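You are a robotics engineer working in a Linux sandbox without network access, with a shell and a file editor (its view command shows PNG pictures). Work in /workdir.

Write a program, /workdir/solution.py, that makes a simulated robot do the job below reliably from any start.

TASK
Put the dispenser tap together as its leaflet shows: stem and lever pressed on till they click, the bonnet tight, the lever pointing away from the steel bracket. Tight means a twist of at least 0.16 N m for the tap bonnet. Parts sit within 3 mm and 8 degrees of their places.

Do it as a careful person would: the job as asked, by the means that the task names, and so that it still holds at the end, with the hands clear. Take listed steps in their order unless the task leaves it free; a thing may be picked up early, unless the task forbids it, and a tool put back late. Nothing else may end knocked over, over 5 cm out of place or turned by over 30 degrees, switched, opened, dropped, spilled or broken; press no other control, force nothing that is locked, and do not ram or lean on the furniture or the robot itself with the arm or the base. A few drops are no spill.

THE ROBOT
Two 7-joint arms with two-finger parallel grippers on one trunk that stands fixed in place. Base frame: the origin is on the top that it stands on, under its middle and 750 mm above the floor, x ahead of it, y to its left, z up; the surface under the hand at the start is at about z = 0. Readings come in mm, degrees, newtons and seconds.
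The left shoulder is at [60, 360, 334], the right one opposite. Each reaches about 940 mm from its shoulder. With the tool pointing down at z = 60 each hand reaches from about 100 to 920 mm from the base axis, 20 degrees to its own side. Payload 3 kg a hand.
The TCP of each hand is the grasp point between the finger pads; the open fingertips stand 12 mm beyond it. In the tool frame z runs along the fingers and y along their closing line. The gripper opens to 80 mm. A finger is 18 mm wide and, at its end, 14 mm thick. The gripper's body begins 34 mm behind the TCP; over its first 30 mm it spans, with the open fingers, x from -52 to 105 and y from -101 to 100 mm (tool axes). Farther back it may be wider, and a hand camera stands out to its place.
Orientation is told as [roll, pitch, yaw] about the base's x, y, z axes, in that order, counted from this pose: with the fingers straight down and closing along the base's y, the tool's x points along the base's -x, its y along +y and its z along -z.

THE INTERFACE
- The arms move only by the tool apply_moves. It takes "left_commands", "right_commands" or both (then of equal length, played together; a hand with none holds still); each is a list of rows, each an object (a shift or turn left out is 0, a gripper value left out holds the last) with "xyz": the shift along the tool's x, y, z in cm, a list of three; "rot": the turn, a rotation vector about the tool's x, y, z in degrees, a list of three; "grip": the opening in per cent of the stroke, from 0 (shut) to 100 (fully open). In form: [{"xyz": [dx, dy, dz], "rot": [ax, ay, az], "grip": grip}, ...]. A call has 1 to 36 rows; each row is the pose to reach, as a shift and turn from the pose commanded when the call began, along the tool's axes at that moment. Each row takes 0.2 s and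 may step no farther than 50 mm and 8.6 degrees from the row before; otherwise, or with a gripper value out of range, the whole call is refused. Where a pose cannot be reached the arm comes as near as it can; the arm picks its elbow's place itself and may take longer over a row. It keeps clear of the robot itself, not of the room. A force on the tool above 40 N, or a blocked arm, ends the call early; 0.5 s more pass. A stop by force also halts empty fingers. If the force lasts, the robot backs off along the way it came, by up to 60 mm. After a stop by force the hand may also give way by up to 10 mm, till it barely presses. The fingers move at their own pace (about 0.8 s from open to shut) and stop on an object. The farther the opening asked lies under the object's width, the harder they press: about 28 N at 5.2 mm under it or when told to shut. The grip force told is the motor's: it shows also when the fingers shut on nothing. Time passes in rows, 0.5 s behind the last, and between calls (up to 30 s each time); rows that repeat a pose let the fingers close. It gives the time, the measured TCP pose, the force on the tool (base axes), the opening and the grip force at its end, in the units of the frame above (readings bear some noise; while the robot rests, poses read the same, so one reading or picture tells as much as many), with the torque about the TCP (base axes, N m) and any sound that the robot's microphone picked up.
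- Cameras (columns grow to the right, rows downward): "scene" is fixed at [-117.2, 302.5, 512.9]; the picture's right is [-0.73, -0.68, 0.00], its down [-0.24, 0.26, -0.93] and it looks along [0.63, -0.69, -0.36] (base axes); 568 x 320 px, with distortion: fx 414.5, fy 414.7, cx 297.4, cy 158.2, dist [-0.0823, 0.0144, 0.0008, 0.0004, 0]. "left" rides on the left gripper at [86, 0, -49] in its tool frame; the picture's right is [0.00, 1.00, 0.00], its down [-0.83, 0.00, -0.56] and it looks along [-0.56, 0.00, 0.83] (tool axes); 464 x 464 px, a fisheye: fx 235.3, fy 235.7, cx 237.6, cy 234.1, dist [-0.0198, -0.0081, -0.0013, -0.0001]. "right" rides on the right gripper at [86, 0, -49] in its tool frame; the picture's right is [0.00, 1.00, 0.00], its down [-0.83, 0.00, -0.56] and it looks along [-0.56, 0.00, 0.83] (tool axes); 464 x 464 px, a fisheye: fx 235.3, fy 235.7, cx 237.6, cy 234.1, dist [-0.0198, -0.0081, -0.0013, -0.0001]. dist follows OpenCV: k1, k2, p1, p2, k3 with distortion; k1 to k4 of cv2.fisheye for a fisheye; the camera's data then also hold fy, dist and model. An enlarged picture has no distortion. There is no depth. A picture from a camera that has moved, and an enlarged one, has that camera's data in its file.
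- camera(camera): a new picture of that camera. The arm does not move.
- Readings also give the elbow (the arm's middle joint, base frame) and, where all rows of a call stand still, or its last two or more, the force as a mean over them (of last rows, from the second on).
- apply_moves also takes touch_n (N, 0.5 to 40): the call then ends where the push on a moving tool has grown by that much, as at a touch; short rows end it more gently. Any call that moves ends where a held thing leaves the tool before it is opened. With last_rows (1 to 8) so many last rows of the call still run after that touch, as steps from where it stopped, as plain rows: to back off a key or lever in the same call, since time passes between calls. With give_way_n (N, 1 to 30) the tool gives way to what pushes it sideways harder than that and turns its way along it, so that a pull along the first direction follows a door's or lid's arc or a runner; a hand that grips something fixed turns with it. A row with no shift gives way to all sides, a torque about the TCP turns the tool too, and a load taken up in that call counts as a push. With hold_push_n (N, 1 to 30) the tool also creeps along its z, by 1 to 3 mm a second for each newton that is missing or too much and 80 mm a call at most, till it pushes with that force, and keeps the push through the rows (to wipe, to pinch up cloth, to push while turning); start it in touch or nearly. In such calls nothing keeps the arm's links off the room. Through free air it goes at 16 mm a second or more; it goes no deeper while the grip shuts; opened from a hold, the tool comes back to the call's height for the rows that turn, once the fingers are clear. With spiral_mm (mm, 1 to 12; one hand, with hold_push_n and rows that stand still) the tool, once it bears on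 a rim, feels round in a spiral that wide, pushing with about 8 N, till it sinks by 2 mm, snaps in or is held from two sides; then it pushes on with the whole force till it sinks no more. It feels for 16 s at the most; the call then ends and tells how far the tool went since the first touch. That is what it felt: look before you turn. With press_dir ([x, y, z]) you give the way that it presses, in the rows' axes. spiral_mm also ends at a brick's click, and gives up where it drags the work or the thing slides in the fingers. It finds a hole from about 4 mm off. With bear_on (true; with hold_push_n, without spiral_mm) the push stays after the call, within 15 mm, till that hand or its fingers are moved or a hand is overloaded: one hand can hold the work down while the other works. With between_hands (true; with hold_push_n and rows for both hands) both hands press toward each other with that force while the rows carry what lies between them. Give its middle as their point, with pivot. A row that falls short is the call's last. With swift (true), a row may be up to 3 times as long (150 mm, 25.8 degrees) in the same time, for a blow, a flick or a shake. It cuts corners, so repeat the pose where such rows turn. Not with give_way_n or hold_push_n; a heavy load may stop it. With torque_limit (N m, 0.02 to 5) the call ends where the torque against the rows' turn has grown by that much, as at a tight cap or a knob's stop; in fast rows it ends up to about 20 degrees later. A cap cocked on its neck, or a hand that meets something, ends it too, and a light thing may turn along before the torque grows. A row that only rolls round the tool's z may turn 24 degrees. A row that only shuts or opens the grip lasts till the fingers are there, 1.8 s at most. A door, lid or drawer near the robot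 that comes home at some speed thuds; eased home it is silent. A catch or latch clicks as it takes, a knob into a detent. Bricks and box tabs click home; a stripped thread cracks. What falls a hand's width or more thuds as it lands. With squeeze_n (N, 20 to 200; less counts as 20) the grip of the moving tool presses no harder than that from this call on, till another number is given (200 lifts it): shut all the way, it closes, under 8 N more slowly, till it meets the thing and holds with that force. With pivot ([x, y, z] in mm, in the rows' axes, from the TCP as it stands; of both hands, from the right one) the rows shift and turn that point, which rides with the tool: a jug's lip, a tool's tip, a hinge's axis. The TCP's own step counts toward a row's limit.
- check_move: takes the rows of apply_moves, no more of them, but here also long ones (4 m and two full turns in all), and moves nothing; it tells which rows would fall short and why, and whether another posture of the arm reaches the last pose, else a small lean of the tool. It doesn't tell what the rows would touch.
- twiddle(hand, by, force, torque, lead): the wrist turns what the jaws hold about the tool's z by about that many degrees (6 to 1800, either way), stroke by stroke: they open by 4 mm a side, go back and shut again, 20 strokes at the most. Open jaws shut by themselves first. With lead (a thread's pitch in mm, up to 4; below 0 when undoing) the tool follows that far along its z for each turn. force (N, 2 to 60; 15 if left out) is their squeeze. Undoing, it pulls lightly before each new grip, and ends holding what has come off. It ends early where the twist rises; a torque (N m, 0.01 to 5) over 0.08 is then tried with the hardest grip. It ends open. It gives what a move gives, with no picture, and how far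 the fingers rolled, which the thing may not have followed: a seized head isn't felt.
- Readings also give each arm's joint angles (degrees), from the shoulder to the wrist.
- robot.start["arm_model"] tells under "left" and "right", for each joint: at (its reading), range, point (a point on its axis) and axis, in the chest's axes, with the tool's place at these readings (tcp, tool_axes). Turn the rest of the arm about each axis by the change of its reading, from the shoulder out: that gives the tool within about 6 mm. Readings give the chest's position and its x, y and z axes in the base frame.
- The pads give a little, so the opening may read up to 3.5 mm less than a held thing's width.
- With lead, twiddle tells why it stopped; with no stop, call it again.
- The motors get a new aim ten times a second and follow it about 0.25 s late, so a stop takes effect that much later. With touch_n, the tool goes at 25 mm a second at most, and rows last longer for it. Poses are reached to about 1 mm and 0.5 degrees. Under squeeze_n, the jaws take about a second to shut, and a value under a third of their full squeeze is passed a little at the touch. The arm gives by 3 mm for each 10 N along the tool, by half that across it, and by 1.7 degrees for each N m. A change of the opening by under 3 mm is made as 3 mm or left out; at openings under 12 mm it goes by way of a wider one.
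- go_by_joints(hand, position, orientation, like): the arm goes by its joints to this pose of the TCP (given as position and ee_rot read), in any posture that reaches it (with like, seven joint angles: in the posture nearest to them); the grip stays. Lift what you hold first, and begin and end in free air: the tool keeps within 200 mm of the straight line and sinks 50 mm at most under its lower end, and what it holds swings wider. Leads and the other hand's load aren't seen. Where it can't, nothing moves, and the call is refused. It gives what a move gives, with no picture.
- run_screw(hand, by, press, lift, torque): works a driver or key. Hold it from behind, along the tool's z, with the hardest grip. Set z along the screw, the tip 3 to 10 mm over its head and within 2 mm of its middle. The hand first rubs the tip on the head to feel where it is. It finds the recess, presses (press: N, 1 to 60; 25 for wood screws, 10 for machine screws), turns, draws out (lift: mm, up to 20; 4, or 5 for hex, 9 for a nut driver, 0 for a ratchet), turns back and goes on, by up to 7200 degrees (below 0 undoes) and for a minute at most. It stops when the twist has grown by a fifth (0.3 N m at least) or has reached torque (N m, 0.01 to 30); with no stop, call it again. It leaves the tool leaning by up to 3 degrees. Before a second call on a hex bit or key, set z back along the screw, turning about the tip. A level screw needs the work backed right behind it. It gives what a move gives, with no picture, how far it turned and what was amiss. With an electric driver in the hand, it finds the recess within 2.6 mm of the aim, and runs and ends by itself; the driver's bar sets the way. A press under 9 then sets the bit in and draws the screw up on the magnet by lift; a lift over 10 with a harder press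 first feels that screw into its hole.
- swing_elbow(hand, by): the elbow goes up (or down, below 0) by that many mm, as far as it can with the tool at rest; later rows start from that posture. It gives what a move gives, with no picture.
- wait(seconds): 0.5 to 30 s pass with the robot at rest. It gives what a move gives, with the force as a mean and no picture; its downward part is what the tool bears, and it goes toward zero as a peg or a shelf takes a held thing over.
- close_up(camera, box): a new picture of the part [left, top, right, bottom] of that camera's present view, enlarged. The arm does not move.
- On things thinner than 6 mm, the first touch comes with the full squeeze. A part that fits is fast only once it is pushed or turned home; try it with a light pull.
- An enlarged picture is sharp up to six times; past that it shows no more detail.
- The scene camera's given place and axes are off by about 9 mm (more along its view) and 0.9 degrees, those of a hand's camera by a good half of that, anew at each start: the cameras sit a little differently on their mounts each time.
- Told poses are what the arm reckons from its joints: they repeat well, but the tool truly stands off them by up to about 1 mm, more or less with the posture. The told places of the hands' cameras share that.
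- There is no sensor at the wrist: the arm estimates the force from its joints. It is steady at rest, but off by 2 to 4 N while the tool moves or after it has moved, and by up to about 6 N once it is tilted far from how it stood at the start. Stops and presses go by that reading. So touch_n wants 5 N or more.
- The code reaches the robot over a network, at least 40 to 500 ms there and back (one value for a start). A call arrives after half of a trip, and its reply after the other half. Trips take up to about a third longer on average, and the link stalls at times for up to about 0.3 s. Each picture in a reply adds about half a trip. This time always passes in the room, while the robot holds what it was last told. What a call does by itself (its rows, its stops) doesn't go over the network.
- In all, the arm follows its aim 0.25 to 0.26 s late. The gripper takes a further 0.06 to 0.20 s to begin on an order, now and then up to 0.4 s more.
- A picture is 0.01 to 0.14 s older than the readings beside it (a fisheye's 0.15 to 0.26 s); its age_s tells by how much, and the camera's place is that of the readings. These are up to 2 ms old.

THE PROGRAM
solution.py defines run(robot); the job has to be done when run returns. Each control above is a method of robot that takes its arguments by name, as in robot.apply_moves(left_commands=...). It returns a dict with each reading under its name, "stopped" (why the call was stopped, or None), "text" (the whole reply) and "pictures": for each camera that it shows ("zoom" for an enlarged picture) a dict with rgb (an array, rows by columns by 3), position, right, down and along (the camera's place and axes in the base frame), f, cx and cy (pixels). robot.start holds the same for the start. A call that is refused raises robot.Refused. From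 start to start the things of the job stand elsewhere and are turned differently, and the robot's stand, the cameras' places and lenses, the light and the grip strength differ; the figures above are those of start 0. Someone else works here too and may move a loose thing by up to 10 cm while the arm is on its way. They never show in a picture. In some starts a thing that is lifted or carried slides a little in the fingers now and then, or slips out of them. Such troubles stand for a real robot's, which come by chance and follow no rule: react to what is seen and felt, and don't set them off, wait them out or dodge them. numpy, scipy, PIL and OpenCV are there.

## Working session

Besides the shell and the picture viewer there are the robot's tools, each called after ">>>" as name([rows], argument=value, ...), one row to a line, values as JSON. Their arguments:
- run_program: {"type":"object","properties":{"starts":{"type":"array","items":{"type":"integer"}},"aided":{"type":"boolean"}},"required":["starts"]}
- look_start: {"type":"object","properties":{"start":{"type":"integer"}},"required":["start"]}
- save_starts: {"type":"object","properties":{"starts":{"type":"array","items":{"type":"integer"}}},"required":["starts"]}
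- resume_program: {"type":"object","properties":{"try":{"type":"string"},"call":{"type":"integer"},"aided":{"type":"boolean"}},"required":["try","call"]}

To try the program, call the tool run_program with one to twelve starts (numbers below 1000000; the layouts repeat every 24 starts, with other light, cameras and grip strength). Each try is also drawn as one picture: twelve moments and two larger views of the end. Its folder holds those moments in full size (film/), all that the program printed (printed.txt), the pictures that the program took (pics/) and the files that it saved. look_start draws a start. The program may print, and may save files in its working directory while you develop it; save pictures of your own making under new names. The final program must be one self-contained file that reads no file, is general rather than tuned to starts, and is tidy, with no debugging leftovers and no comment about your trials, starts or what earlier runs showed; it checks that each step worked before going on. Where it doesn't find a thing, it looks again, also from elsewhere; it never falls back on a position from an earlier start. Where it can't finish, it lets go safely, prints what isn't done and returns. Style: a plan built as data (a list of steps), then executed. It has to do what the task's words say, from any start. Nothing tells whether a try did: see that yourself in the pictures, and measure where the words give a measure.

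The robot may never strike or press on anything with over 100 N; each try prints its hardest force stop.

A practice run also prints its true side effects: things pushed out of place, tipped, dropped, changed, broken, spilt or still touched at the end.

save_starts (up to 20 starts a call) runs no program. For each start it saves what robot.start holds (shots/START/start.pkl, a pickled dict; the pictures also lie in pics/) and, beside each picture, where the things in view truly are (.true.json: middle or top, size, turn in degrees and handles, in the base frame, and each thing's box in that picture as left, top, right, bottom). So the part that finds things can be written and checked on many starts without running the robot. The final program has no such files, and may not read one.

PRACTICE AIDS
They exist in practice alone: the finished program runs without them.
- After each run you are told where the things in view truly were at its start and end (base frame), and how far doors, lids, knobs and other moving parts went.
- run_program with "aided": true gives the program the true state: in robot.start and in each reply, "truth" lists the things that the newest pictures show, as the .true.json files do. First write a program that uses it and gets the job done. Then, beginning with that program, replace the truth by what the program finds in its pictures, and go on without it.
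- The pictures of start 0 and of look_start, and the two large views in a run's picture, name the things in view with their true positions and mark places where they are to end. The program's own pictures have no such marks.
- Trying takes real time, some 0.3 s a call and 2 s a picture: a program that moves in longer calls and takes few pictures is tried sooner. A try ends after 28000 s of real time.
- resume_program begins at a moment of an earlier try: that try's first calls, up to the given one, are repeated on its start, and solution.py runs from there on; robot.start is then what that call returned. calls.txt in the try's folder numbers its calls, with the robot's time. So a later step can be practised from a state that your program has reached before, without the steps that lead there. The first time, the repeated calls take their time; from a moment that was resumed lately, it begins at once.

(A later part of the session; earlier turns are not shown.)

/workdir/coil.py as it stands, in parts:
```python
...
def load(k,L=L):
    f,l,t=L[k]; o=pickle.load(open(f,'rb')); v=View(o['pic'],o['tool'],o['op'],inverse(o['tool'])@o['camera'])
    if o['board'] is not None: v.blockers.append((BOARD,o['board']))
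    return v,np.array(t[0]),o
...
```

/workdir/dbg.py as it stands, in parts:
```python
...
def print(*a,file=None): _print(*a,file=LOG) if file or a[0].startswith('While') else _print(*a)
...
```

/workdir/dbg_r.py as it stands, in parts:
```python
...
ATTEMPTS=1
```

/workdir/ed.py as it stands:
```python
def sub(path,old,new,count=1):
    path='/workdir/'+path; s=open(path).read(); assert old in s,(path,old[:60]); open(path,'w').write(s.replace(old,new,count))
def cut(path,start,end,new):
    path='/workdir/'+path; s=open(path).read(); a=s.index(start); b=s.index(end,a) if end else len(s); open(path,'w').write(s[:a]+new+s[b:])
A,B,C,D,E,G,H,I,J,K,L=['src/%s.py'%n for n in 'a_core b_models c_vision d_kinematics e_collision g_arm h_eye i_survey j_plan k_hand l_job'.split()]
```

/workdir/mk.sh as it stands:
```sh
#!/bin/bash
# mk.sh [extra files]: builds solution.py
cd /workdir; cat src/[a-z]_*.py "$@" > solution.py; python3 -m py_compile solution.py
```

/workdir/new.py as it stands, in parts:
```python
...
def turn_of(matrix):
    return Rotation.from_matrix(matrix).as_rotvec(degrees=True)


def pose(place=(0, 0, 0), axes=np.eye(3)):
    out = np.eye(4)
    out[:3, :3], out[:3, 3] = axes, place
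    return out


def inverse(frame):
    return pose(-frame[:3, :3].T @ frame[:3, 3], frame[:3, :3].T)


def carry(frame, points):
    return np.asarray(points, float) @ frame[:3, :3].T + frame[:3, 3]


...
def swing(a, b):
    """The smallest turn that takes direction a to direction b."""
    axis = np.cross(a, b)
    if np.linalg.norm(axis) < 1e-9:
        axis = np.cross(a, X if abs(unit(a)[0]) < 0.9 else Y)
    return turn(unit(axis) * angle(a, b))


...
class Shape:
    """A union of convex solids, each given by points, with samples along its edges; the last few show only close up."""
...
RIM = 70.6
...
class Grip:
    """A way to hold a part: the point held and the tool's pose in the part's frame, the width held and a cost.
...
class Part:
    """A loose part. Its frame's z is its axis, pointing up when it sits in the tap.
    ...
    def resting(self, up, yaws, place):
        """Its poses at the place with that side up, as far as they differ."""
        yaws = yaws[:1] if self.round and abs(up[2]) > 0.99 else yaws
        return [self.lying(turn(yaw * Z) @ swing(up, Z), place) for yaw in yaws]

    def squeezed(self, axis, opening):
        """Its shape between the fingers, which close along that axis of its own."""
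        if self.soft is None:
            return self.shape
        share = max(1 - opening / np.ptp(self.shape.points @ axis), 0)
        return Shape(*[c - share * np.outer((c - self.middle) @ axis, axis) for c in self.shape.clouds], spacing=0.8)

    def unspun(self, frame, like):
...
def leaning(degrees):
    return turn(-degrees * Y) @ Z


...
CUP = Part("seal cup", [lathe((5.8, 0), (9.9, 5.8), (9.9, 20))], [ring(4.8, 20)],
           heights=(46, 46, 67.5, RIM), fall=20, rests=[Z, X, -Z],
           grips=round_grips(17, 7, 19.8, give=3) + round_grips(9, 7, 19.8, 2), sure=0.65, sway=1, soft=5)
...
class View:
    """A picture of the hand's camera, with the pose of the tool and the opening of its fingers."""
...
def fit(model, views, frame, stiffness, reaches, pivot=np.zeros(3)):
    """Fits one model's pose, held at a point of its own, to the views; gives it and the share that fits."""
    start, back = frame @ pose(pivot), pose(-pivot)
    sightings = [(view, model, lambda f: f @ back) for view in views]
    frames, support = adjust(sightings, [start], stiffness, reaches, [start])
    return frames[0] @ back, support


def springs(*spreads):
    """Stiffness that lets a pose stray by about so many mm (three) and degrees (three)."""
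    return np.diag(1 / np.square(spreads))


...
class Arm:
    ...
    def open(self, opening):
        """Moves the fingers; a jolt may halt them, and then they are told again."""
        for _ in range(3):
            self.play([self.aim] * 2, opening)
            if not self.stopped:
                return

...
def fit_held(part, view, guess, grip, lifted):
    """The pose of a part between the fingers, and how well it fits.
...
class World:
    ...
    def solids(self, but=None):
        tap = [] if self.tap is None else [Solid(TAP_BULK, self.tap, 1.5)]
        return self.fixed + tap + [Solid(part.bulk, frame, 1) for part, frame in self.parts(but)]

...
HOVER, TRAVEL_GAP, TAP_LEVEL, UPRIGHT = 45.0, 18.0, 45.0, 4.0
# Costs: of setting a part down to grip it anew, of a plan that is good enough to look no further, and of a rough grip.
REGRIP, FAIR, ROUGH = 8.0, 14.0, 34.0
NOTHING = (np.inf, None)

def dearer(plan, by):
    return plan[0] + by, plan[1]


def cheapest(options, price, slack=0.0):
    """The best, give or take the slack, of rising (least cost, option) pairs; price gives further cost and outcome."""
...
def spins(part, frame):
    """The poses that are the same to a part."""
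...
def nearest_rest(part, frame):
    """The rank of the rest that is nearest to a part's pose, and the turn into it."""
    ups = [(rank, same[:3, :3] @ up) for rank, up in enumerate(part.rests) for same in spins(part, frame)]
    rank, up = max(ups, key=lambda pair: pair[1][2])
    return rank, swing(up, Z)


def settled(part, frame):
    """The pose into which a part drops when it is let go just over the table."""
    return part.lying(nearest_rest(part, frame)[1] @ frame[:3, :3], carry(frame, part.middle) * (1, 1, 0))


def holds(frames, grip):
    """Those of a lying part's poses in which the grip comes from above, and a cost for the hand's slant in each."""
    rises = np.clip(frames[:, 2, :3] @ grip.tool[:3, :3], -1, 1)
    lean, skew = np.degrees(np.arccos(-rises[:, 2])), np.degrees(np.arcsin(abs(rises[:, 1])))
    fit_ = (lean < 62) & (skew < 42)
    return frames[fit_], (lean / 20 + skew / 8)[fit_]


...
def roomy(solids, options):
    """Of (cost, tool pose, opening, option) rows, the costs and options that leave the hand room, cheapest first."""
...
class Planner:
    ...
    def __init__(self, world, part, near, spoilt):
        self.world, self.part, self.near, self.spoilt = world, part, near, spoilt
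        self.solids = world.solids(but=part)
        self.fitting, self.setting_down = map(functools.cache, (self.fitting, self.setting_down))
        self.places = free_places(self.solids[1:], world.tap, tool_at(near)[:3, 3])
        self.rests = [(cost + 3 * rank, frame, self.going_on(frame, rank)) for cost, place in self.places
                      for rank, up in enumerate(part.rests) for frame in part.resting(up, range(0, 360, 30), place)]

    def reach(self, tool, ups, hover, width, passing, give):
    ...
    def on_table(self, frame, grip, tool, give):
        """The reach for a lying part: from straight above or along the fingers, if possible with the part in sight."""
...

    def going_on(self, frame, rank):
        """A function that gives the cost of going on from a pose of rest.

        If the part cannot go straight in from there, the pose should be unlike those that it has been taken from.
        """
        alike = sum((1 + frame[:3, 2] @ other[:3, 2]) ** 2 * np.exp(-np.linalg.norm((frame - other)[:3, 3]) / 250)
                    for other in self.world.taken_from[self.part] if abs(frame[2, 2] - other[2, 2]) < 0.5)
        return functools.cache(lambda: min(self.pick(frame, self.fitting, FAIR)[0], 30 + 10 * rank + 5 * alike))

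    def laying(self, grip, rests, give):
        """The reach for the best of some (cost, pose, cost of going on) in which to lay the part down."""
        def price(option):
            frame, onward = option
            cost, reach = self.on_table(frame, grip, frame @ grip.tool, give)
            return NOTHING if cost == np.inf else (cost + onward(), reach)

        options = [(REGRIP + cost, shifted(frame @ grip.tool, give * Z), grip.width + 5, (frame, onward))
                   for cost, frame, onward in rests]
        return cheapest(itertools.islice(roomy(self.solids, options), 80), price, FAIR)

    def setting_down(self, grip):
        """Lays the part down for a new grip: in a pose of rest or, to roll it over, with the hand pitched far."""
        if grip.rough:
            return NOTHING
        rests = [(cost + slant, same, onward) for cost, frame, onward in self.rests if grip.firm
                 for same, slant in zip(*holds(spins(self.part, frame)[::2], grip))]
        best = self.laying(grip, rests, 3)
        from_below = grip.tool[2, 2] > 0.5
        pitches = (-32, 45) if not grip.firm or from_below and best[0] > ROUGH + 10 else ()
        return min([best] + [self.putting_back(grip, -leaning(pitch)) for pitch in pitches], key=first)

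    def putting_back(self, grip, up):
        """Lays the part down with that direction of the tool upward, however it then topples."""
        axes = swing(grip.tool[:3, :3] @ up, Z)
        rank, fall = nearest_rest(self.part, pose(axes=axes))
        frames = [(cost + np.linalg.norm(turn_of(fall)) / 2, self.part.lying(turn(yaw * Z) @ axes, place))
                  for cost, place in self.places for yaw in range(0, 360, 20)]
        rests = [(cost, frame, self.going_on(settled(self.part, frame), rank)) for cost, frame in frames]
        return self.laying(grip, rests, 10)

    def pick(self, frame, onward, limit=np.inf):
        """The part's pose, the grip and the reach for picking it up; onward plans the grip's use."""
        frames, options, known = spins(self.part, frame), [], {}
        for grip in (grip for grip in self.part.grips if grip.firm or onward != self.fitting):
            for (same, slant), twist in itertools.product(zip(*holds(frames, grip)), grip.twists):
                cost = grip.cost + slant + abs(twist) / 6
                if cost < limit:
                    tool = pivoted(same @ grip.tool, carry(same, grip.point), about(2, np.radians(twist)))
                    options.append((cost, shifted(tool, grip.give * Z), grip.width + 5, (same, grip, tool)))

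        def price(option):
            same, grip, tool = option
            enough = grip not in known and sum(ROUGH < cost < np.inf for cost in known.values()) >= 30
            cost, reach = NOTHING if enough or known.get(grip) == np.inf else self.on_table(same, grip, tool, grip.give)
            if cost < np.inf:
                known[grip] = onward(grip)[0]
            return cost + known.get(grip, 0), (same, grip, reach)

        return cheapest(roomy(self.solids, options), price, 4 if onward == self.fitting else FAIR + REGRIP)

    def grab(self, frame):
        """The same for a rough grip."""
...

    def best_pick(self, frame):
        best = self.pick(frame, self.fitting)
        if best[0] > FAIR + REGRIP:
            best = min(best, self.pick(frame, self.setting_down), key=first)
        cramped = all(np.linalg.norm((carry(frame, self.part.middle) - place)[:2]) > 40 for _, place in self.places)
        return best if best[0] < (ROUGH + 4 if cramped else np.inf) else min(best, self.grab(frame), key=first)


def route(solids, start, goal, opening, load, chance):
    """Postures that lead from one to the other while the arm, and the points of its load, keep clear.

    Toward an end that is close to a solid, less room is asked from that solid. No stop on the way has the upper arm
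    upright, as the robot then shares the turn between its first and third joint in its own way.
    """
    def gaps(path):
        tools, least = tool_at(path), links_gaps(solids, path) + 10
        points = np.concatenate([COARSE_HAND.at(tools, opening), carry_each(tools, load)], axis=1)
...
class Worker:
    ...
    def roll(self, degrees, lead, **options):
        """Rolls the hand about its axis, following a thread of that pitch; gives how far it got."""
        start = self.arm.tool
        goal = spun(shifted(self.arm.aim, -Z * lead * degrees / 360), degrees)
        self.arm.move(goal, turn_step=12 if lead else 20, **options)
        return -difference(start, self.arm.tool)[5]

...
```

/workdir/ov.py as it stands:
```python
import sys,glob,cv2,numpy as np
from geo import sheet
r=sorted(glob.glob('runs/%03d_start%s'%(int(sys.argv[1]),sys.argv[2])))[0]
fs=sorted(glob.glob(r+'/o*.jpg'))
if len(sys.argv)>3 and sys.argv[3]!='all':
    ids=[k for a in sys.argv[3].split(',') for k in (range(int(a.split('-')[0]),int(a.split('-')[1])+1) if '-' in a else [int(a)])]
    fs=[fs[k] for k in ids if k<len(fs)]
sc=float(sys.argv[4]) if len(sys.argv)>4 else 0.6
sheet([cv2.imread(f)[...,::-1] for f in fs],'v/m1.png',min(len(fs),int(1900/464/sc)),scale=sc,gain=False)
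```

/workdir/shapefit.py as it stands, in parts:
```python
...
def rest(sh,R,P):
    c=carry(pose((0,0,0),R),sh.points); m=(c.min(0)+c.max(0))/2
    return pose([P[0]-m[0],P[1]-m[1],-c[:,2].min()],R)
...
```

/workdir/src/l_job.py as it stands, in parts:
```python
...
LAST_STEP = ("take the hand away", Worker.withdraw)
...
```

```bash
cd /workdir && python3 - <<'EOF'
from ed import *
sub(J,'''# Costs: of setting a part down to grip it anew, of a plan that is good enough to look no further, and of a rough grip.
REGRIP, FAIR, ROUGH = 8.0, 14.0, 34.0
''','''# Costs: of laying a part down for a new grip, of a plan good enough to look no further, of a rough grip and of a roll.
REGRIP, FAIR, ROUGH, ROLL = 8.0, 14.0, 34.0, 40.0
# How far the hand pitches, either way, to roll a part over as it lays it down.
ROLLING_PITCHES = (-32, 45)
''')
sub(J,'''def holds(frames, grip):
''','''def rolls_needed(part, rank):
    """How often a part at that rest has to be rolled over before a grip on it can put it in."""
    upright = part.rests[rank][2]
    return int(upright < -0.5) + int(upright < 0.5 and not part.round)


@functools.cache
def rolled_rank(part, grip):
    """The rank of the handiest rest into which that grip can surely roll the part."""
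    falls = [nearest_rest(part, pose(axes=swing(grip.tool[:3, :3] @ -leaning(pitch), Z))) for pitch in ROLLING_PITCHES]
    return min((rank for rank, fall in falls if np.linalg.norm(turn_of(fall)) < 35), default=len(part.rests))


def holds(frames, grip):
''')
sub(J,'''        self.rests = [(cost + 3 * rank, frame, self.going_on(frame, rank)) for cost, place in self.places
                      for rank, up in enumerate(part.rests) for frame in part.resting(up, range(0, 360, 30), place)]
''','''        self.rests = [self.going_on(cost + 3 * rank, frame, frame, rank) for cost, place in self.places
                      for rank, up in enumerate(part.rests) for frame in part.resting(up, range(0, 360, 30), place)]
''')
sub(J,'''        self.solids = world.solids(but=part)
''','''        self.solids, self.outlooks = world.solids(but=part), {}
''')
cut(J,'''    def going_on(self, frame, rank):''','''    def laying(self''','''    def going_on(self, cost, frame, rest, rank):
        """For laying the part down in a pose from which it comes to a rest: the least cost, that pose and the outlook.

        The outlook is a function that gives the further cost. If the part cannot go straight in from that rest,
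        the rest should be unlike those that it has been taken from.
        """
        rolls, key = rolls_needed(self.part, rank), tuple((rest[:3] / (0.1, 0.1, 0.1, 10)).round().flat)
        stale = sum(4 * (1 + rest[:3, 2] @ other[:3, 2]) ** 2 * np.exp(-np.linalg.norm((rest - other)[:3, 3]) / 250)
                    for other in self.world.taken_from[self.part] if abs(rest[2, 2] - other[2, 2]) < 0.5)

        def outlook():
            if not rolls:
                return min(self.direct_pick(rest, FAIR)[0], 30 + 10 * rank + stale)
            grips = [grip for grip in self.part.grips if rolled_rank(self.part, grip) < rank]
            return min(self.pick(rest, grips, lambda grip: (0, None), FAIR)[0], 60) - FAIR

        least = cost + (ROLL * rolls + FAIR + stale if rolls else 0)
        return least, frame, self.outlooks.setdefault(key, functools.cache(outlook))

''')
sub(J,'''        """The reach for the best of some (cost, pose, cost of going on) in which to lay the part down."""''',
 '''        """The reach for the best of some (least cost, pose, outlook) in which to lay the part down."""''')
sub(J,'''            frame, onward = option
            cost, reach = self.on_table(frame, grip, frame @ grip.tool, give)
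            return NOTHING if cost == np.inf else (cost + onward(), reach)
''','''            frame, outlook = option
            cost, reach = self.on_table(frame, grip, frame @ grip.tool, give)
            return NOTHING if cost == np.inf else (cost + outlook(), reach)
''')
sub(J,'''grip.width + 5, (frame, onward))
                   for cost, frame, onward in rests]''','''grip.width + 5, (frame, outlook))
                   for cost, frame, outlook in rests]''')
sub(J,'''        rests = [(cost + slant, same, onward) for cost, frame, onward in self.rests if grip.firm''',
 '''        rests = [(cost + slant, same, outlook) for cost, frame, outlook in self.rests if grip.firm''')
sub(J,'pitches = (-32, 45) if','pitches = ROLLING_PITCHES if')
sub(J,'''        rests = [(cost, frame, self.going_on(settled(self.part, frame), rank)) for cost, frame in frames]
''','''        rests = [self.going_on(cost, frame, settled(self.part, frame), rank) for cost, frame in frames]
''')
sub(J,'''    def pick(self, frame, onward, limit=np.inf):
        """The part's pose, the grip and the reach for picking it up; onward plans the grip's use."""
        frames, options, known = spins(self.part, frame), [], {}
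        for grip in (grip for grip in self.part.grips if grip.firm or onward != self.fitting):
''','''    def pick(self, frame, grips, onward, slack, limit=np.inf):
        """The part's pose, one of the grips and the reach for picking it up; onward plans the grip's use."""
        frames, options, known = spins(self.part, frame), [], {}
        for grip in grips:
''')
sub(J,'''        return cheapest(roomy(self.solids, options), price, 4 if onward == self.fitting else FAIR + REGRIP)
''','''        return cheapest(roomy(self.solids, options), price, slack)

    def direct_pick(self, frame, limit=np.inf):
        """The same for a grip that puts the part straight in."""
        return self.pick(frame, [grip for grip in self.part.grips if grip.firm], self.fitting, 4, limit)
''')
cut(J,'''    def best_pick(self, frame):''','''def route(''','''    def best_pick(self, frame):
        part = self.part
        best, ahead = self.direct_pick(frame), 1.6 * ROLL * rolls_needed(part, nearest_rest(part, frame)[0])
        if best[0] > FAIR + REGRIP:
            best = min(best, self.pick(frame, part.grips, self.setting_down, FAIR + REGRIP + ahead / 3), key=first)
        cramped = all(np.linalg.norm((carry(frame, part.middle) - place)[:2]) > 40 for _, place in self.places)
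        if best[0] < (ROUGH + 4 + ahead if cramped else np.inf):
            return best
        return min(best, dearer(self.grab(frame), ahead), key=first)


''')
EOF
awk 'length>120{print FILENAME": "FNR}' src/*.py; ./mk.sh; cp solution.py new.py; export OMP_NUM_THREADS=1 OPENBLAS_NUM_THREADS=1; (timeout 560 python3 t32.py new.py lever 0,1,2,3,4,5,6,7,8,9,10,11 > o_a.txt 2>&1 &) ; timeout 560 python3 t32.py new.py lever 12,13,14,15,16,17,18,19,20,21,22,23 > o_b.txt 2>&1; sleep 5; cat o_a.txt; echo; cat o_b.txt
```

```text
0 L0 r2 [279. -97.] az38 (g102) r2 [ 430. -109.] az-150 (56) r0 [250. -94.] az23 FIT 32s
1 L1 r2 [ 257. -206.] az72 (g101) r2 [ 460. -495.] az-130 (52) r0 [ 460. -555.] az-134 FIT 24s
2 L2 r3 [ 432. -607.] az-73 (g163) r3 [ 415. -500.] az100 (157) r2 [ 430. -560.] az10 (65) r0 [ 430. -560.] az-132 FIT 33s
3 L3 r3 [ 428. -356.] az-95 (166) r2 [ 475. -570.] az-50 (135) r2 [ 370. -195.] az50 (139) r2 [ 370. -195.] az130 (148) r2 [ 475. -510.] az-10 (62) r0 [ 475. -510.] az-132 FIT 34s
4 L4 r3 [ 474. -462.] az4 (144) r2 [ 220. -125.] az170 (59) r0 [ 220. -110.] az-56 FIT 32s
5 L5 r1 [333. -95.] az-6 (g100) r1 [ 220. -184.] az110 (53) r0 [ 220. -124.] az-165 FIT 23s
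6 L6 r3 [ 252. -673.] az65 (g164) r3 [ 220. -640.] az-92 (107) r2 [ 220. -580.] az-150 (51) r0 [ 220. -640.] az103 FIT 21s
7 L7 r2 [ 447. -493.] az-162 (g101) r2 [ 220. -125.] az-30 (56) r0 [ 220. -125.] az24 FIT 48s
8 L8 r2 [ 268. -515.] az-177 (75) r0 [ 475. -210.] az-12 FIT 19s
9 L9 r3 [ 458. -343.] az78 (119) r1 [ 430. -581.] az-90 (49) r0 [ 430. -581.] az-6 FIT 10s
10 L10 r3 [ 435. -433.] az-105 (119) r1 [ 220. -169.] az-70 (57) r0 [ 220. -109.] az-125 FIT 41s
11 L11 r1 [ 376. -583.] az90 (48) r0 [ 430. -480.] az-3 FIT 2s

12 L12 r1 [ 280. -220.] az36 (61) r0 [ 475. -110.] az132 FIT 5s
13 L13 r3 [ 466. -242.] az-152 (g167) r3 [ 220. -124.] az-118 (117) r2 [ 220. -124.] az-10 (54) r0 [ 220. -124.] az24 FIT 75s
14 L14 r1 [ 403. -142.] az40 (57) r0 [250. -95.] az-166 FIT 14s
15 L15 r3 [ 310. -476.] az114 (g165) r3 [ 430. -425.] az-164 (104) r1 [ 430. -425.] az-30 (50) r0 [ 430. -425.] az-6 FIT 23s
16 L16 r2 [ 226. -136.] az-46 (54) r0 [ 430. -395.] az166 FIT 2s
17 L17 r3 [ 365. -344.] az-122 (129) r2 [ 445. -365.] az-50 (52) r0 [ 445. -380.] az-154 FIT 9s
18 L18 r3 [ 252. -367.] az-9 (g166) r3 [ 220. -111.] az-165 (114) r2 [ 220. -171.] az-70 (58) r0 [280. -96.] az-53 FIT 80s
19 L19 r2 [ 407. -275.] az-158 (116) r2 [ 340. -195.] az-70 (58) r0 [ 385. -210.] az-54 FIT 11s
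20 L20 r3 [ 252. -281.] az-14 (132) r2 [ 220. -125.] az170 (61) r0 [ 220. -110.] az-57 FIT 45s
21 L21 r1 [ 478. -410.] az152 (53) r0 [ 220. -111.] az114 FIT 29s
22 L22 r3 [ 243. -327.] az-108 (g168) r3 [ 220. -225.] az-144 (165) r2 [ 370. -195.] az50 (135) r2 [ 220. -570.] az-110 (139) r2 [ 370. -195.] az130 (152) r2 [ 370. -195.] az50 (151) r2 [ 220. -570.] az-110 (153) 68s
23 L23 r1 [ 253. -449.] az141 (g100) r1 [ 220. -126.] az-30 (52) r0 [ 220. -126.] az-166 FIT 17s
```

```bash
cd /workdir && python3 - <<'EOF'
from ed import *
sub(J,'pitches = ROLLING_PITCHES if','pitches = (*ROLLING_PITCHES, 0) if')
EOF
awk 'length>120{print FILENAME": "FNR}' src/*.py; ./mk.sh; cp solution.py new.py; export OMP_NUM_THREADS=1 OPENBLAS_NUM_THREADS=1; (timeout 560 python3 t32.py new.py lever 3,27,51,75,26,43,25,30,47,42,37 > o_a.txt 2>&1 &) ; timeout 560 python3 t32.py new.py lever 22,46,70,94,50,67,32,33,34,35,36 > o_b.txt 2>&1; sleep 5; cat o_a.txt; echo; cat o_b.txt
```

```text
3 L3 r3 [ 428. -356.] az-95 (166) r2 [ 475. -570.] az-50 (99) r2 [ 475. -510.] az150 (49) r0 [ 475. -510.] az-134 FIT 20s
27 L3 r1 [ 252. -462.] az23 (53) r0 [ 475. -510.] az36 FIT 8s
51 L3 r3 [ 276. -264.] az103 (166) r3 [ 475. -510.] az-143 (150) r1 [ 475. -390.] az-10 (86) r1 [ 475. -510.] az-130 (52) r0 [ 475. -510.] az34 FIT 45s
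75 L3 r1 [ 415. -215.] az-114 (89) r1 [ 475. -510.] az150 (50) r0 [ 475. -510.] az34 FIT 10s
26 L2 r3 [ 238. -352.] az-96 (g177) r3 [ 430. -560.] az113 (157) r2 [ 415. -440.] az-10 (64) r0 [ 430. -560.] az-132 FIT 53s
43 L19 r2 [ 225. -251.] az106 (99) r2 [ 385. -210.] az-110 (63) r0 [ 385. -210.] az-53 FIT 34s
25 L1 r1 [ 270. -189.] az-89 (48) r0 [ 460. -555.] az34 FIT 2s
30 L6 r1 [ 244. -452.] az64 (102) r1 [ 220. -580.] az-110 (56) r0 [ 220. -640.] az75 FIT 23s
47 L23 r2 [ 267. -188.] az-85 (g99) r2 [ 220. -126.] az170 (58) r0 [ 220. -126.] az24 FIT 55s
42 L18 r1 [ 443. -210.] az68 (g100) r1 [250. -96.] az-130 (58) r0 [ 220. -111.] az-124 FIT 44s
37 L13 r1 [ 238. -205.] az148 (60) r0 [280. -94.] az114 FIT 35s

22 L22 r3 [ 243. -327.] az-108 (g168) r3 [ 220. -225.] az-144 (165) r2 [ 370. -195.] az50 (103) r2 [ 310. -195.] az-110 (57) r0 [ 370. -195.] az-34 FIT 85s
46 L22 r3 [ 242. -337.] az156 (g167) r3 [ 310. -195.] az-3 (158) r1 [ 370. -195.] az50 (103) r1 [ 310. -195.] az-110 (62) r0 [ 370. -195.] az134 FIT 83s
70 L22 r2 [ 304. -199.] az-9 (g102) r2 [ 250. -195.] az-50 (54) r0 [ 370. -195.] az-34 FIT 18s
94 L22 r1 [ 288. -364.] az29 (g103) r1 [ 220. -225.] az-10 (62) r0 [ 370. -195.] az135 FIT 64s
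50 L2 r3 [ 362. -245.] az120 (g166) r3 [ 430. -560.] az-84 (156) r1 [ 415. -440.] az-10 (66) r0 [ 430. -560.] az32 FIT 45s
67 L19 r2 [ 432. -245.] az94 (g100) r2 [ 400. -210.] az-130 (61) r0 [ 400. -210.] az-54 FIT 40s
32 L8 r1 [ 473. -198.] az157 (57) r0 [ 475. -210.] az152 FIT 10s
33 L9 r3 [ 456. -591.] az25 (104) r2 [ 430. -581.] az130 (45) r0 [ 430. -581.] az43 FIT 15s
34 L10 r1 [ 283. -228.] az-136 (59) r0 [ 220. -109.] az-145 FIT 9s
35 L11 r1 [ 463. -207.] az75 (g100) r1 [ 430. -480.] az-110 (49) r0 [ 430. -480.] az-6 FIT 17s
36 L12 r2 [ 452. -329.] az-127 (48) r0 [ 460. -305.] az-34 FIT 4s
```

```bash
cd /workdir && export OMP_NUM_THREADS=1 OPENBLAS_NUM_THREADS=1; cat > r32.sh <<'EOF'
for p in "$@"; do echo "== $p"; python3 t32.py new.py "$p" 1,2,3,4,5,6,7,8,9,10,11,12,13,14,15,16,17,18,19,20,21,22,23,24; done
EOF
(bash r32.sh "seal cup" stem > o_a.txt 2>&1 &) ; bash r32.sh bonnet spring > o_b.txt 2>&1; while pgrep -f t32.py >/dev/null; do sleep 3; done; cat o_a.txt o_b.txt | sed -E 's/ \[[^]]*\] az-?[0-9]+//g' | tr '\n' '|' | sed 's/==/\n==/g'
```

```text
Still running in the background as job /tmp/bash_jobs.1000/49999bc273be (pid 14473).
```

```bash
cd /workdir && cat o_a.txt o_b.txt | sed -E 's/ \[[^]]*\] az-?[0-9]+//g' | tr '\n' '|' | sed 's/==/\n==/g'; pgrep -af t32.py
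```

```text
== seal cup|1 L1 r1 (g35) r1 FIT 23s|2 L2 r2 (75) r1 (44) r1 FIT 86s|3 L3 r2 (72) r1 FIT 70s|4 L4 r2 (64) r1 FIT 61s|5 L5 r1 FIT 16s|6 L6 r2 (67) r1 FIT 60s|7 L7 r2 (77) r1 FIT 27s|8 L8 r1 (g38) r1 FIT 33s|9 L9 r2 (61) r1 FIT 19s|10 L10 r2 (59) r1 FIT 56s|11 L11 r1 (g35) r1 FIT 16s|12 L12 r1 (g36) r1 FIT 73s|
```

```bash
cd /workdir && kill -- -$(cat /tmp/bash_jobs.1000/49999bc273be/pid); python3 - <<'EOF'
import glob,cv2,numpy as np
n=lambda f:int(f.split('/')[-1].split('_')[0])
fs=sorted(glob.glob('runs/045_start146/pics/*_zoom.png'),key=n)
fs=[f for f in fs if 38<n(f)<330]
ims=[]
for f in fs[:24]:
    im=cv2.imread(f).astype(np.float32); im=(255*np.clip(im/np.percentile(im,99.5),0,1)**0.7).astype(np.uint8)
    im=cv2.resize(im,(170,170),interpolation=cv2.INTER_AREA); cv2.putText(im,str(n(f)),(3,14),0,0.5,(0,255,255),1); ims.append(im)
while len(ims)%8: ims.append(np.zeros_like(ims[0]))
cv2.imwrite('v/m1.png',np.vstack([np.hstack(ims[i:i+8]) for i in range(0,len(ims),8)]))
EOF
awk '$1<260{print $4}' runs/045_start146/calls.txt | uniq -c | awk '{printf "%s%s ", substr($2,1,2),$1}'
```

```text
wa1 ap1 go1 ap1 cl1 ap1 cl1 go1 ca1 cl7 go1 ca1 cl7 go1 ca1 cl7 ap1 go4 ap1 cl1 ap1 cl1 ap4 cl1 ap2 go5 ap1 cl1 ap2 cl1 ap9 cl1 ap9 cl1 ap9 cl1 ap8 cl1 ap9 cl1 ap9 cl1 ap8 cl1 ap9 cl1 ap8 go5 ap1 cl1 ap8 go3 ap1 cl1 ap1 cl1 ap4 cl1 ap1 go4 ap1 cl1 ap2 cl1 ap12 go2 ap1 cl1 ap1 go4 ap1 cl1 ap1 cl1 ap4 cl1 ap1 go3 ap1 cl1 ap7 go2 ap1 cl1 ap1 cl1 ap4 cl1 ap1 go3 ap1 cl1 ap2 cl1 ap13 
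```

View /workdir/v/m1.png

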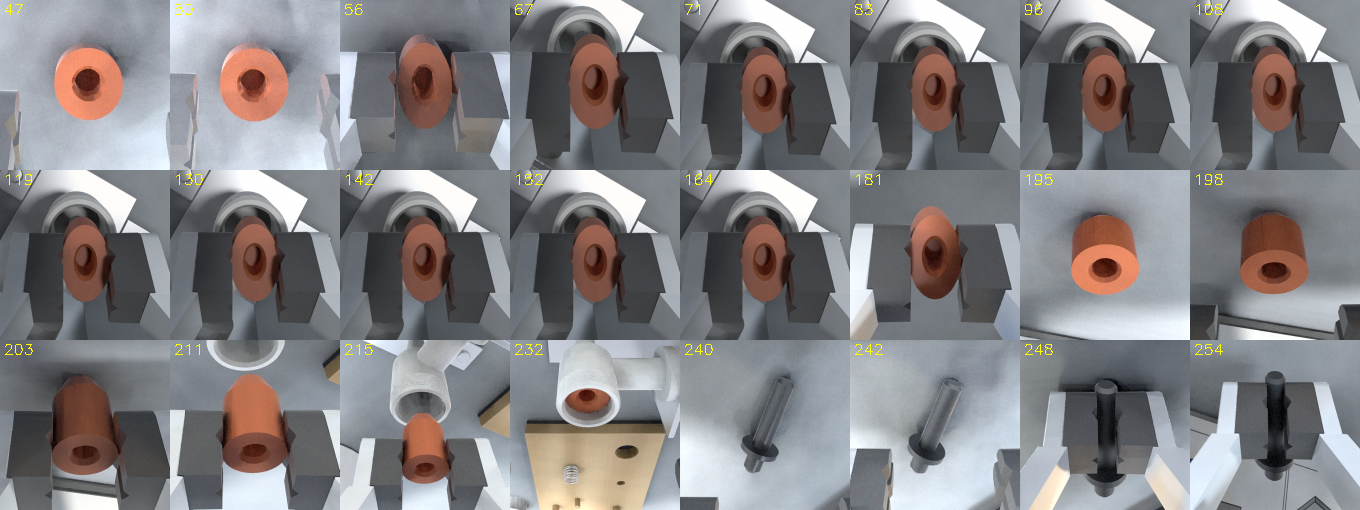

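```bash
cd /workdir && cp dbg.py dbg_r.py && cat >> dbg_r.py <<'EOF'
PLAN=PLAN[:3]; LAST_STEP=("stop",lambda w:None); ATTEMPTS=1
EOF
./mk.sh dbg_r.py
```

```text
(no output)
```

>>> run_program(starts=[146], aided=true)

```text
start 146: the program ran to its end; ended at 199 s after 144 calls; force stops 0; side effects: tap seal is still touched; picture: runs/048_start146/film.png
truly, at the start (base frame, mm): seal cup middle [403.0, -654.0, 10.0], turned 50.0 degrees; tap spring middle [277.0, -517.0, 20.0], turned -104.0 degrees; valve stem middle [417.0, -605.0, 6.0], turned -13.0 degrees; tap bonnet middle [201.0, -624.0, 10.0], turned 72.0 degrees; blue tap lever middle [377.0, -427.0, 6.0], turned 136.0 degrees; dispenser tap leaflet middle [568.0, -400.0, 133.0], turned -83.0 degrees; tap parts board middle [298.0, -545.0, 13.0], turned -90.0 degrees; mill spindle middle [353.0, -145.0, 68.0], turned -90.0 degrees; spring collar middle [353.0, -91.0, 18.0], turned -90.0 degrees; mill spring middle [353.0, -37.0, 20.0], turned -90.0 degrees; grind ring middle [356.0, 17.0, 21.0], turned -90.0 degrees; hand mill leaflet middle [592.0, 180.0, 133.0], turned -90.0 degrees; thumb nut middle [296.0, -94.0, 21.0], turned -90.0 degrees; thumb nut middle [296.0, -41.0, 21.0], turned -90.0 degrees; domed nut middle [296.0, -148.0, 23.0], turned -90.0 degrees; mill parts board middle [298.0, -65.0, 11.0], turned -90.0 degrees
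truly, at the end (base frame, mm): seal cup middle [287.0, -364.0, 81.0], turned -62.0 degrees; tap spring middle [277.0, -517.0, 20.0], turned -104.0 degrees; valve stem middle [417.0, -605.0, 6.0], turned -13.0 degrees; tap bonnet middle [201.0, -624.0, 10.0], turned 72.0 degrees; blue tap lever middle [377.0, -427.0, 6.0], turned 136.0 degrees; tap parts board middle [298.0, -545.0, 13.0], turned -90.0 degrees; domed nut middle [296.0, -148.0, 23.0], turned -90.0 degrees; mill spindle middle [353.0, -145.0, 68.0], turned -90.0 degrees; crank knob middle [240.0, -120.0, 29.0], turned -90.0 degrees; dispenser tap leaflet middle [568.0, -400.0, 133.0], turned -83.0 degrees; thumb nut middle [296.0, -94.0, 21.0], turned -90.0 degrees; spring collar middle [353.0, -91.0, 18.0], turned -90.0 degrees; mill parts board middle [298.0, -65.0, 11.0], turned -90.0 degrees; thumb nut middle [296.0, -41.0, 21.0], turned -90.0 degrees; hand mill leaflet middle [592.0, 180.0, 133.0], turned -90.0 degrees; mill spring middle [353.0, -37.0, 20.0], turned -90.0 degrees
Not done: put the seal cup into the body
```

```bash
cd /workdir && sed -n '/STEP put the seal/,$p' runs/048_start146/log.txt | sed 's/  */ /g' | cut -c1-175 | grep -v " go " | sed -n '1,46p'; grep -E "SUNK|o[0-9]+ held" runs/048_start146/log.txt | sed 's/  */ /g' | cut -c1-60 | tail -14; python3 ov.py 48 146 2,3,4
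```

```text
STEP put the seal cup into the body call 34 cpu 12
PICK seal cup cost 10 point [ 0. 0. 17.] w 19.8 pitch 45 lean 45 goal [ 401.9 -648.5 21.9] open 29.8 q [ -9. 18. -25. 145. -114. 29. -18.] 2s
#35 t44 ap 2 [ 467.8 -384.9 303.2] F [-0.3 -0.8 -1. ] -0.34 op 30.2 0 head pan, tilt: [-52.9, 40.6]
#39 t52 ap 2 [ 401.4 -648.4 66.8] F [ 0. -0.1 -0.1] 0.23 op 30.2 0 head pan, tilt: [-52.9, 40.6]
 o0 look seal cup mid [ 403. -653.5 10. ] tilt 0.0 az 97 yaw 87.0 sup 0.99 TRUE [403.0, -654.0, 10.0] tilt 0
#41 t54 ap 4 [ 402. -648.8 43.4] F [ 1.7 -0.7 -0.5] 0.2 op 30.2 0 head pan, tilt: [-52.9, 40.6]
 o1 look seal cup mid [ 403. -653.7 10. ] tilt 0.0 az 74 yaw 95.3 sup 0.99 TRUE [403.0, -654.0, 10.0] tilt 0
#43 t57 ap 5 tou=7 [ 402.6 -648.4 33. ] F [ 0.3 -1.1 0.6] 0.2 op 30.2 0 head pan, tilt: [-52.9, 40.6]
#44 t59 ap 4 tou=7 [ 402.5 -648.6 26.3] F [ 1. -1.8 -0.7] 0.3 op 30.2 0 head pan, tilt: [-52.9, 40.6]
#45 t60 ap 3 tou=7 [ 402.1 -648.9 22. ] F [ 2.3 -0.6 -0.3] 0.22 op 30.2 0 head pan, tilt: [-52.9, 40.6]
#46 t62 ap 2 [ 402.1 -648.9 21.9] [-11,27,-21,141,-119,30,-9] F [ 2.1 -0.6 -0.2] 0.19 op 12.5 37 STOP stopped in row 2 : the held thing left the tool; the commanded pose is he
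#47 t63 ap 2 [ 402.1 -648.9 21.9] F [ 2.1 -0.6 -0.2] 0.18 op 12.3 37 head pan, tilt: [-52.9, 40.6]
 o2 held seal cup mid [ 402.7 -654. 11.7] tilt 0.3 az 170 yaw 97.0 sup 0.70 point [1.3 0.1 5.9] moved [ 1.4 0.1 -1. ] [0.1 0.1 0.1] TRUE [403.0, -654.0, 10.0] tilt 0
#49 t67 ap 9 [ 402. -648.8 66.5] F [-0.2 0.4 -1.3] 0.09 op 12.3 37 head pan, tilt: [-52.9, 40.6]
#55 t80 ap 2 [ 292. -365.3 110.1] F [-0.1 -0.4 -1.1] 0.01 op 12.3 37 head pan, tilt: [-52.9, 40.6]
 o3 held seal cup mid [ 286.9 -364. 100.4] tilt 0.2 az -93 yaw -14.9 sup 0.76 point [ 1.8 -0.1 5.6] moved [ 0.5 -0.1 -0.2] [-0.1 -0.1 -0.1] TRUE [287.0, -364.0, 99.0] tilt 1
FEEL_IN call 56
#57 t82 ap 3 [ 291.8 -365.9 104.4] F [-0.8 0.3 -1. ] 0.13 op 12.3 38 head pan, tilt: [-52.9, 40.6]
#58 t83 ap 2 [ 292. -366. 98.8] F [-0.4 0. -0.8] -0.11 op 12.3 37 head pan, tilt: [-52.9, 40.6]
 o4 held seal cup mid [ 286.8 -364.7 89.6] tilt 0.3 az -130 yaw -14.9 sup 0.81 point [ 2.3 -0.1 5.4] moved [ 0.4 -0. -0.3] [-0.1 -0. -0.1] TRUE [287.0, -365.0, 87.0] tilt 1
 tap [ 288.2 -364.7 -0.3] by [ 1.2 -0.2 0. ] sight [ 0.2 -0. -1. ]
#60 t86 ap 3 tou=7 [ 293.2 -365.9 94.8] F [ 0.6 1.1 -0.4] 0.15 op 12.3 37 head pan, tilt: [-52.9, 40.6]
#61 t87 ap 3 tou=7 [ 293.9 -365.4 91.3] F [ 0.3 0.2 -0.7] 0.05 op 12.3 37 head pan, tilt: [-52.9, 40.6]
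#62 t88 ap 2 [ 293.5 -365.6 89.4] F [-0.1 0.5 -0.8] 0.18 op 12.3 37 head pan, tilt: [-52.9, 40.6]
#63 t90 ap 2 [ 293.7 -365.6 87.7] F [ 0. -0.2 -0.7] 0.14 op 12.3 37 head pan, tilt: [-52.9, 40.6]
#64 t91 ap 2 [ 293.7 -365.8 86.9] F [-0.7 -0.5 1. ] 0.15 op 12.3 37 head pan, tilt: [-52.9, 40.6]
#65 t92 ap 2 [ 293.8 -365.8 86.8] F [-2.1 -0.3 9.2] 0.14 op 12.3 37 head pan, tilt: [-52.9, 40.6]
SUNK push 9.9 held at [ 288.5 -364.5 67.6]
#66 t94 ap 4 [ 293.7 -365.7 94.5] F [-0.9 0.1 -2. ] -0.34 op 12.3 37 head pan, tilt: [-52.9, 40.6]
#67 t96 ap 3 [ 293.4 -365.9 103.3] F [ 0. 1. -1.8] -0.2 op 12.3 37 head pan, tilt: [-52.9, 40.6]
#68 t97 ap 2 [ 293.2 -365.8 98.4] F [ 0.1 1. -0.2] 0.11 op 12.3 37 head pan, tilt: [-52.9, 40.6]
 o5 held seal cup mid [ 287.9 -364.5 89.2] tilt 0.2 az -177 yaw -15.0 sup 0.89 point [ 2.3 -0.1 5.4] moved [ 0. -0. 0.] [-0. 0. -0.] TRUE [289.0, -365.0, 87.0] tilt 0
 tap [ 288.1 -364.6 -0.2] by [0.3 0. 0.1] sight [ 0.2 -0. -1. ]
#70 t100 ap 3 tou=7 [ 294.1 -365.9 93.9] F [-0.8 0.1 -0.3] 0.02 op 12.3 37 head pan, tilt: [-52.9, 40.6]
#71 t101 ap 2 tou=7 [ 295.5 -366.1 91.7] F [-0.4 0.6 -0.5] 0.02 op 12.3 37 head pan, tilt: [-52.9, 40.6]
#72 t102 ap 2 [ 295.2 -366.2 89.9] F [-0.1 0.5 -0.3] 0.02 op 12.3 37 head pan, tilt: [-52.9, 40.6]
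#73 t103 ap 2 [ 295. -366.2 88.6] F [-1. 0.8 0.3] 0.09 op 12.3 37 head pan, tilt: [-52.9, 40.6]
#74 t105 ap 2 [ 294.7 -366.1 87.6] F [-1.6 1.2 2.7] -0.04 op 12.3 36 head pan, tilt: [-52.9, 40.6]
#75 t106 ap 2 [ 294.1 -365.8 86.8] F [-4.1 -0.6 7.7] 0.04 op 12.3 37 head pan, tilt: [-52.9, 40.6]
SUNK push 8.2 held at [ 288.6 -364.4 67.7]
#76 t108 ap 4 [ 294. -366.3 94.2] F [ 0.5 1.2 -1.6] -0.11 op 12.3 37 head pan, tilt: [-52.9, 40.6]
#77 t109 ap 3 [ 293.1 -365.8 103.1] F [ 0.5 0.4 -1.1] -0.19 op 12.3 37 head pan, tilt: [-52.9, 40.6]
#78 t110 ap 2 [ 293. -366.1 98.2] F [1.7 0.3 0.1] -0.06 op 12.3 37 head pan, tilt: [-52.9, 40.6]
 o6 held seal cup mid [ 287.7 -364.8 89.1] tilt 0.0 az 59 yaw -15.1 sup 0.86 point [ 2.3 -0.1 5.4] moved [ 0. -0. -0.] [-0. -0. -0.] TRUE [288.0, -365.0, 87.0] tilt 0
 tap [ 288.1 -364.8 -0.1] by [ 0.2 -0.2 0.1] sight [ 0.2 -0. -1. ]
#80 t113 ap 3 tou=7 [ 292.8 -365.9 93.8] F [ 0.3 -0.4 0. ] 0.06 op 12.3 37 head pan, tilt: [-52.9, 40.6]
 o6 held seal cup mid [ 287.7 -364.8 89.1] tilt 0.0 az 59 ya
SUNK push 9.5 held at [ 286.2 -364.7 67.7]
 o7 held seal cup mid [ 287.9 -364.5 88.8] tilt 0.1 az -32 y
SUNK push 7.9 held at [ 289.8 -364.4 69.1]
 o8 held seal cup mid [ 287.9 -364.7 88.8] tilt 0.2 az -41 y
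SUNK push 5.3 held at [ 285.7 -365.4 67.9]
 o9 held seal cup mid [ 288.2 -364.7 88.3] tilt 0.1 az -20 y
SUNK push 9.6 held at [ 288.7 -362.8 68. ]
 o10 held seal cup mid [ 287.9 -364.8 88.6] tilt 0.1 az -30 
SUNK push 9.6 held at [ 287.3 -366.2 67.8]
 o11 held seal cup mid [ 288. -364.7 87.8] tilt 0.1 az -39 y
SUNK push 9.9 held at [ 288.4 -366.3 67.9]
 o12 held seal cup mid [ 288.1 -365.4 87.4] tilt 0.1 az -87 
SUNK push 5.5 held at [ 286.8 -363.2 67.9]
```

View /workdir/v/m1.png

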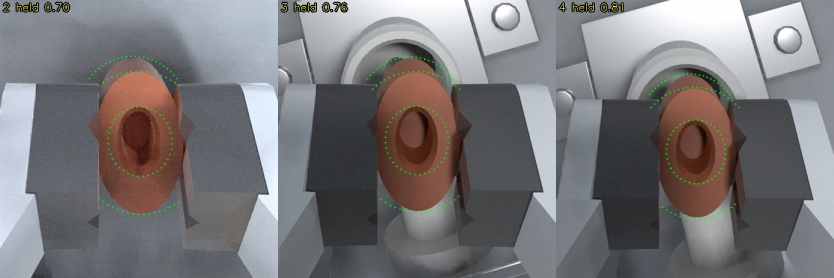

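```bash
cd /workdir && grep -n "class Hand" -A3 src/*.py | head -5; cat > t33.py <<'EOF'
import glob,pickle,numpy as np,sys
import new as S
np.set_printoptions(suppress=True,precision=2,linewidth=200)
def squeezed(k):
    def f(self,axis,opening):
        if self.soft is None: return self.shape
        share=min(opening/np.ptp(self.shape.points@axis),1); other=np.cross(axis,S.Z)
        m=np.eye(3)+(share-1)*np.outer(axis,axis)+(share**-k[0]-1)*np.outer(other,other)+(share**-k[1]-1)*np.outer(S.Z,S.Z)
        return S.Shape(*[self.middle+(c-self.middle)@m for c in self.shape.clouds],spacing=0.8)
    return f
KS=[(0,0),(0.15,0),(0.3,0),(0.5,0),(0.3,0.15),(0.15,0.15),(0.3,0.3)]
R=[]
for d in sorted(glob.glob('runs/04[018]_start*')):
    for f in sorted(glob.glob(d+'/o00[0-4].pkl')):
        p=pickle.load(open(f,'rb'))
        if p['label'].startswith('held') and p['extra'][0]=='seal cup' and not p['extra'][5]:
            name,guess,point,tool,width,lifted=p['extra']
            v=S.View(p['pic'],p['tool'],p['op'],S.inverse(p['tool'])@p['camera']); g=S.Grip(point,tool,width); row=[]
            for k in KS:
                sh=squeezed(k)(S.CUP,p['tool'][:3,1]@guess[:3,:3],p['op'])
                fr,s=S.fit(sh,[v],guess,S.springs(1,1,.3,1,1,1),[2,1.3,1,.7,.5,.5],point); row.append(s)
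                S.Part.squeezed=squeezed(k); fr,s=S.fit_held(S.CUP,v,guess,g,False); row.append(S.carry(fr,S.CUP.middle)[2]-S.carry(guess,S.CUP.middle)[2])
            R.append([p['op']]+row); break
R=np.array(R); R=R[R[:,0].argsort()]; print(KS); print(R[:5]); print('mean',R.mean(0)); print('std',R.std(0)); print(R[:,0])
EOF
python3 t33.py
```

```text
src/e_collision.py:45:class Hand:
src/e_collision.py-46-    """Points on the hand in the tool's frame, as close together as asked, and the room that each needs."""
src/e_collision.py-47-
src/e_collision.py-48-    def __init__(self, finger_spacing, palm_spacing):
[(0, 0), (0.15, 0), (0.3, 0), (0.5, 0), (0.3, 0.15), (0.15, 0.15), (0.3, 0.3)]
[[12.3   0.63  1.24  0.57  0.06  0.53  2.02  0.49  0.24  0.56  0.05  0.54  0.99  0.57 -0.02]
 [12.5   0.5   0.05  0.59 -0.04  0.57 -0.02  0.49  0.11  0.57 -0.05  0.57 -0.13  0.56 -0.1 ]
 [13.    0.68  1.21  0.68  0.83  0.52  1.02  0.48  1.13  0.57 -0.03  0.68  0.23  0.61  0.22]
 [13.2   0.46  3.64  0.32  0.14  0.29  4.13  0.37  4.41  0.49  3.5   0.65 -0.1   0.47  2.89]
 [14.7   0.56  2.13  0.7   0.18  0.52  2.18  0.44  1.74  0.51  1.29  0.7   0.1   0.53  0.05]]
mean [15.55  0.73  0.75  0.73  0.31  0.66  0.64  0.57  0.68  0.65  0.32  0.73  0.07  0.63  0.12]
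std [1.31 0.2  0.91 0.21 0.45 0.18 0.96 0.14 0.97 0.15 0.76 0.17 0.3  0.13 0.66]
[12.3 12.5 13.  13.2 14.7 15.8 15.9 15.9 15.9 16.  16.  16.  16.1 16.1 16.2 16.3 16.3 16.4 16.4 16.4 16.4 16.4 16.5 16.6]
```

```bash
cd /workdir && python3 - <<'EOF'
from ed import *
sub(B,'''        """Its shape between the fingers, which close along that axis of its own."""''','''        """Its shape between the fingers, which close along that axis of its own; a soft part bulges across that."""''')
sub(B,'''        share = max(1 - opening / np.ptp(self.shape.points @ axis), 0)
        return Shape(*[c - share * np.outer((c - self.middle) @ axis, axis) for c in self.shape.clouds], spacing=0.8)
''','''        share = np.clip(opening / np.ptp(self.shape.points @ axis), 0.3, 1)
        stretch = share * np.outer(axis, axis) + share ** -0.15 * (np.eye(3) - np.outer(axis, axis))
        return Shape(*[self.middle + (cloud - self.middle) @ stretch for cloud in self.shape.clouds], spacing=0.8)
''')
sub(B,'heights=(46, 46, 67.5, RIM)','heights=(46, 46, 69.3, RIM)')
EOF
awk 'length>120{print FILENAME": "FNR}' src/*.py; ./mk.sh; cp solution.py new.py; export OMP_NUM_THREADS=1 OPENBLAS_NUM_THREADS=1; sed -n 1,40p t5.py | cut -c1-160; grep -n "the held thing left the tool" runs/04[01]*/log.txt | grep " ap 2 " | sed 's/  */ /g' | cut -c1-150 | head
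```

```text
from dev import *
import time
for a in sys.argv[1:]:
    i=int(a.split(':')[0]); only=[int(k) for k in a.split(':')[1:]]
    w=loadworld(i); near=np.array([0,-20,0,140,0,40,0.]); o=[]
    for n,p in enumerate(PARTS):
        t=time.time(); s=''
        for k in range(4 if not only or n in only else 0):
            P=Planner(w,p,near,[]); c,r=P.best_pick(w.places[p])
            if r is None: s+='NONE'; break
            same,g,re=r; near=re.joints; s+='%.0f%s p%d l%d w%d/%d '%(c,'R'*g.rough,pitch_of(g),angle(re.goal[:3,2],-Z),g.width,re.opening)
            a=P.fitting(g); b=P.setting_down(g) if a[0]>FAIR+REGRIP else NOTHING
            if min(a[0],b[0])==np.inf: b=P.putting_back(g,re.goal[2,:3])
            if min(a[0],b[0])==np.inf: s+='STUCK'; break
            nxt=a[1] if a[0]<=b[0] else b[1]
            try: route(P.solids+[CLUTTER],re.joints,nxt.joints,g.width,carry(inverse(g.tool),p.skin),np.random.default_rng(0))
            except Failed: s+='ROUTE '
            near=nxt.joints
            if a[0]<=b[0]: break
            w.places[p]=settled(p,b[1].goal@inverse(g.tool)); s+='> '
        if s: o.append('%s %s%ds'%(p.name[:3],s,time.time()-t))
        w.places.pop(p); w.seated[p]=p.seat
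    print(i,' | '.join(o),flush=True)
runs/040_start117/log.txt:31:#47 t52 ap 2 [ 201.1 -215.8 23.4] [-6,31,48,155,138,-16,-83] F [-1. -1.9 0.3] 0.14 op 13.2 25 STOP stopped in row 2 : the
runs/040_start117/log.txt:64:#77 t99 ap 2 [ 220.7 -127.5 24.4] [43,22,-3,150,-137,-8,-100] F [ 0.3 -0.3 2. ] 0.08 op 13.0 25 STOP stopped in row 2 : t
runs/041_start128/log.txt:32:#48 t58 ap 2 [ 219.3 -570.8 23.2] [26,40,-63,156,-121,-5,32] F [ 1.7 -0.7 -0.1] 0.03 op 14.7 10 STOP stopped in row 2 : t
runs/041_start134/log.txt:30:#46 t57 ap 2 [ 372.8 -501.2 23.9] [36,28,-43,154,-74,28,-14] F [-1.8 -0.9 0.8] 0.37 op 12.5 28 STOP stopped in row 2 : th
runs/041_start135/log.txt:31:#47 t66 ap 2 [ 419.6 -381.5 23.6] [65,38,-56,147,54,40,-47] F [ 1.7 0.8 -1.8] 0.18 op 13.0 27 STOP stopped in row 2 : the
runs/041_start139/log.txt:32:#48 t68 ap 2 [ 223.4 -264.3 24.1] [82,32,-51,158,-131,-17,83] F [2.5 2.2 3.9] -0.11 op 15.6 3 STOP stopped in row 2 : the
```

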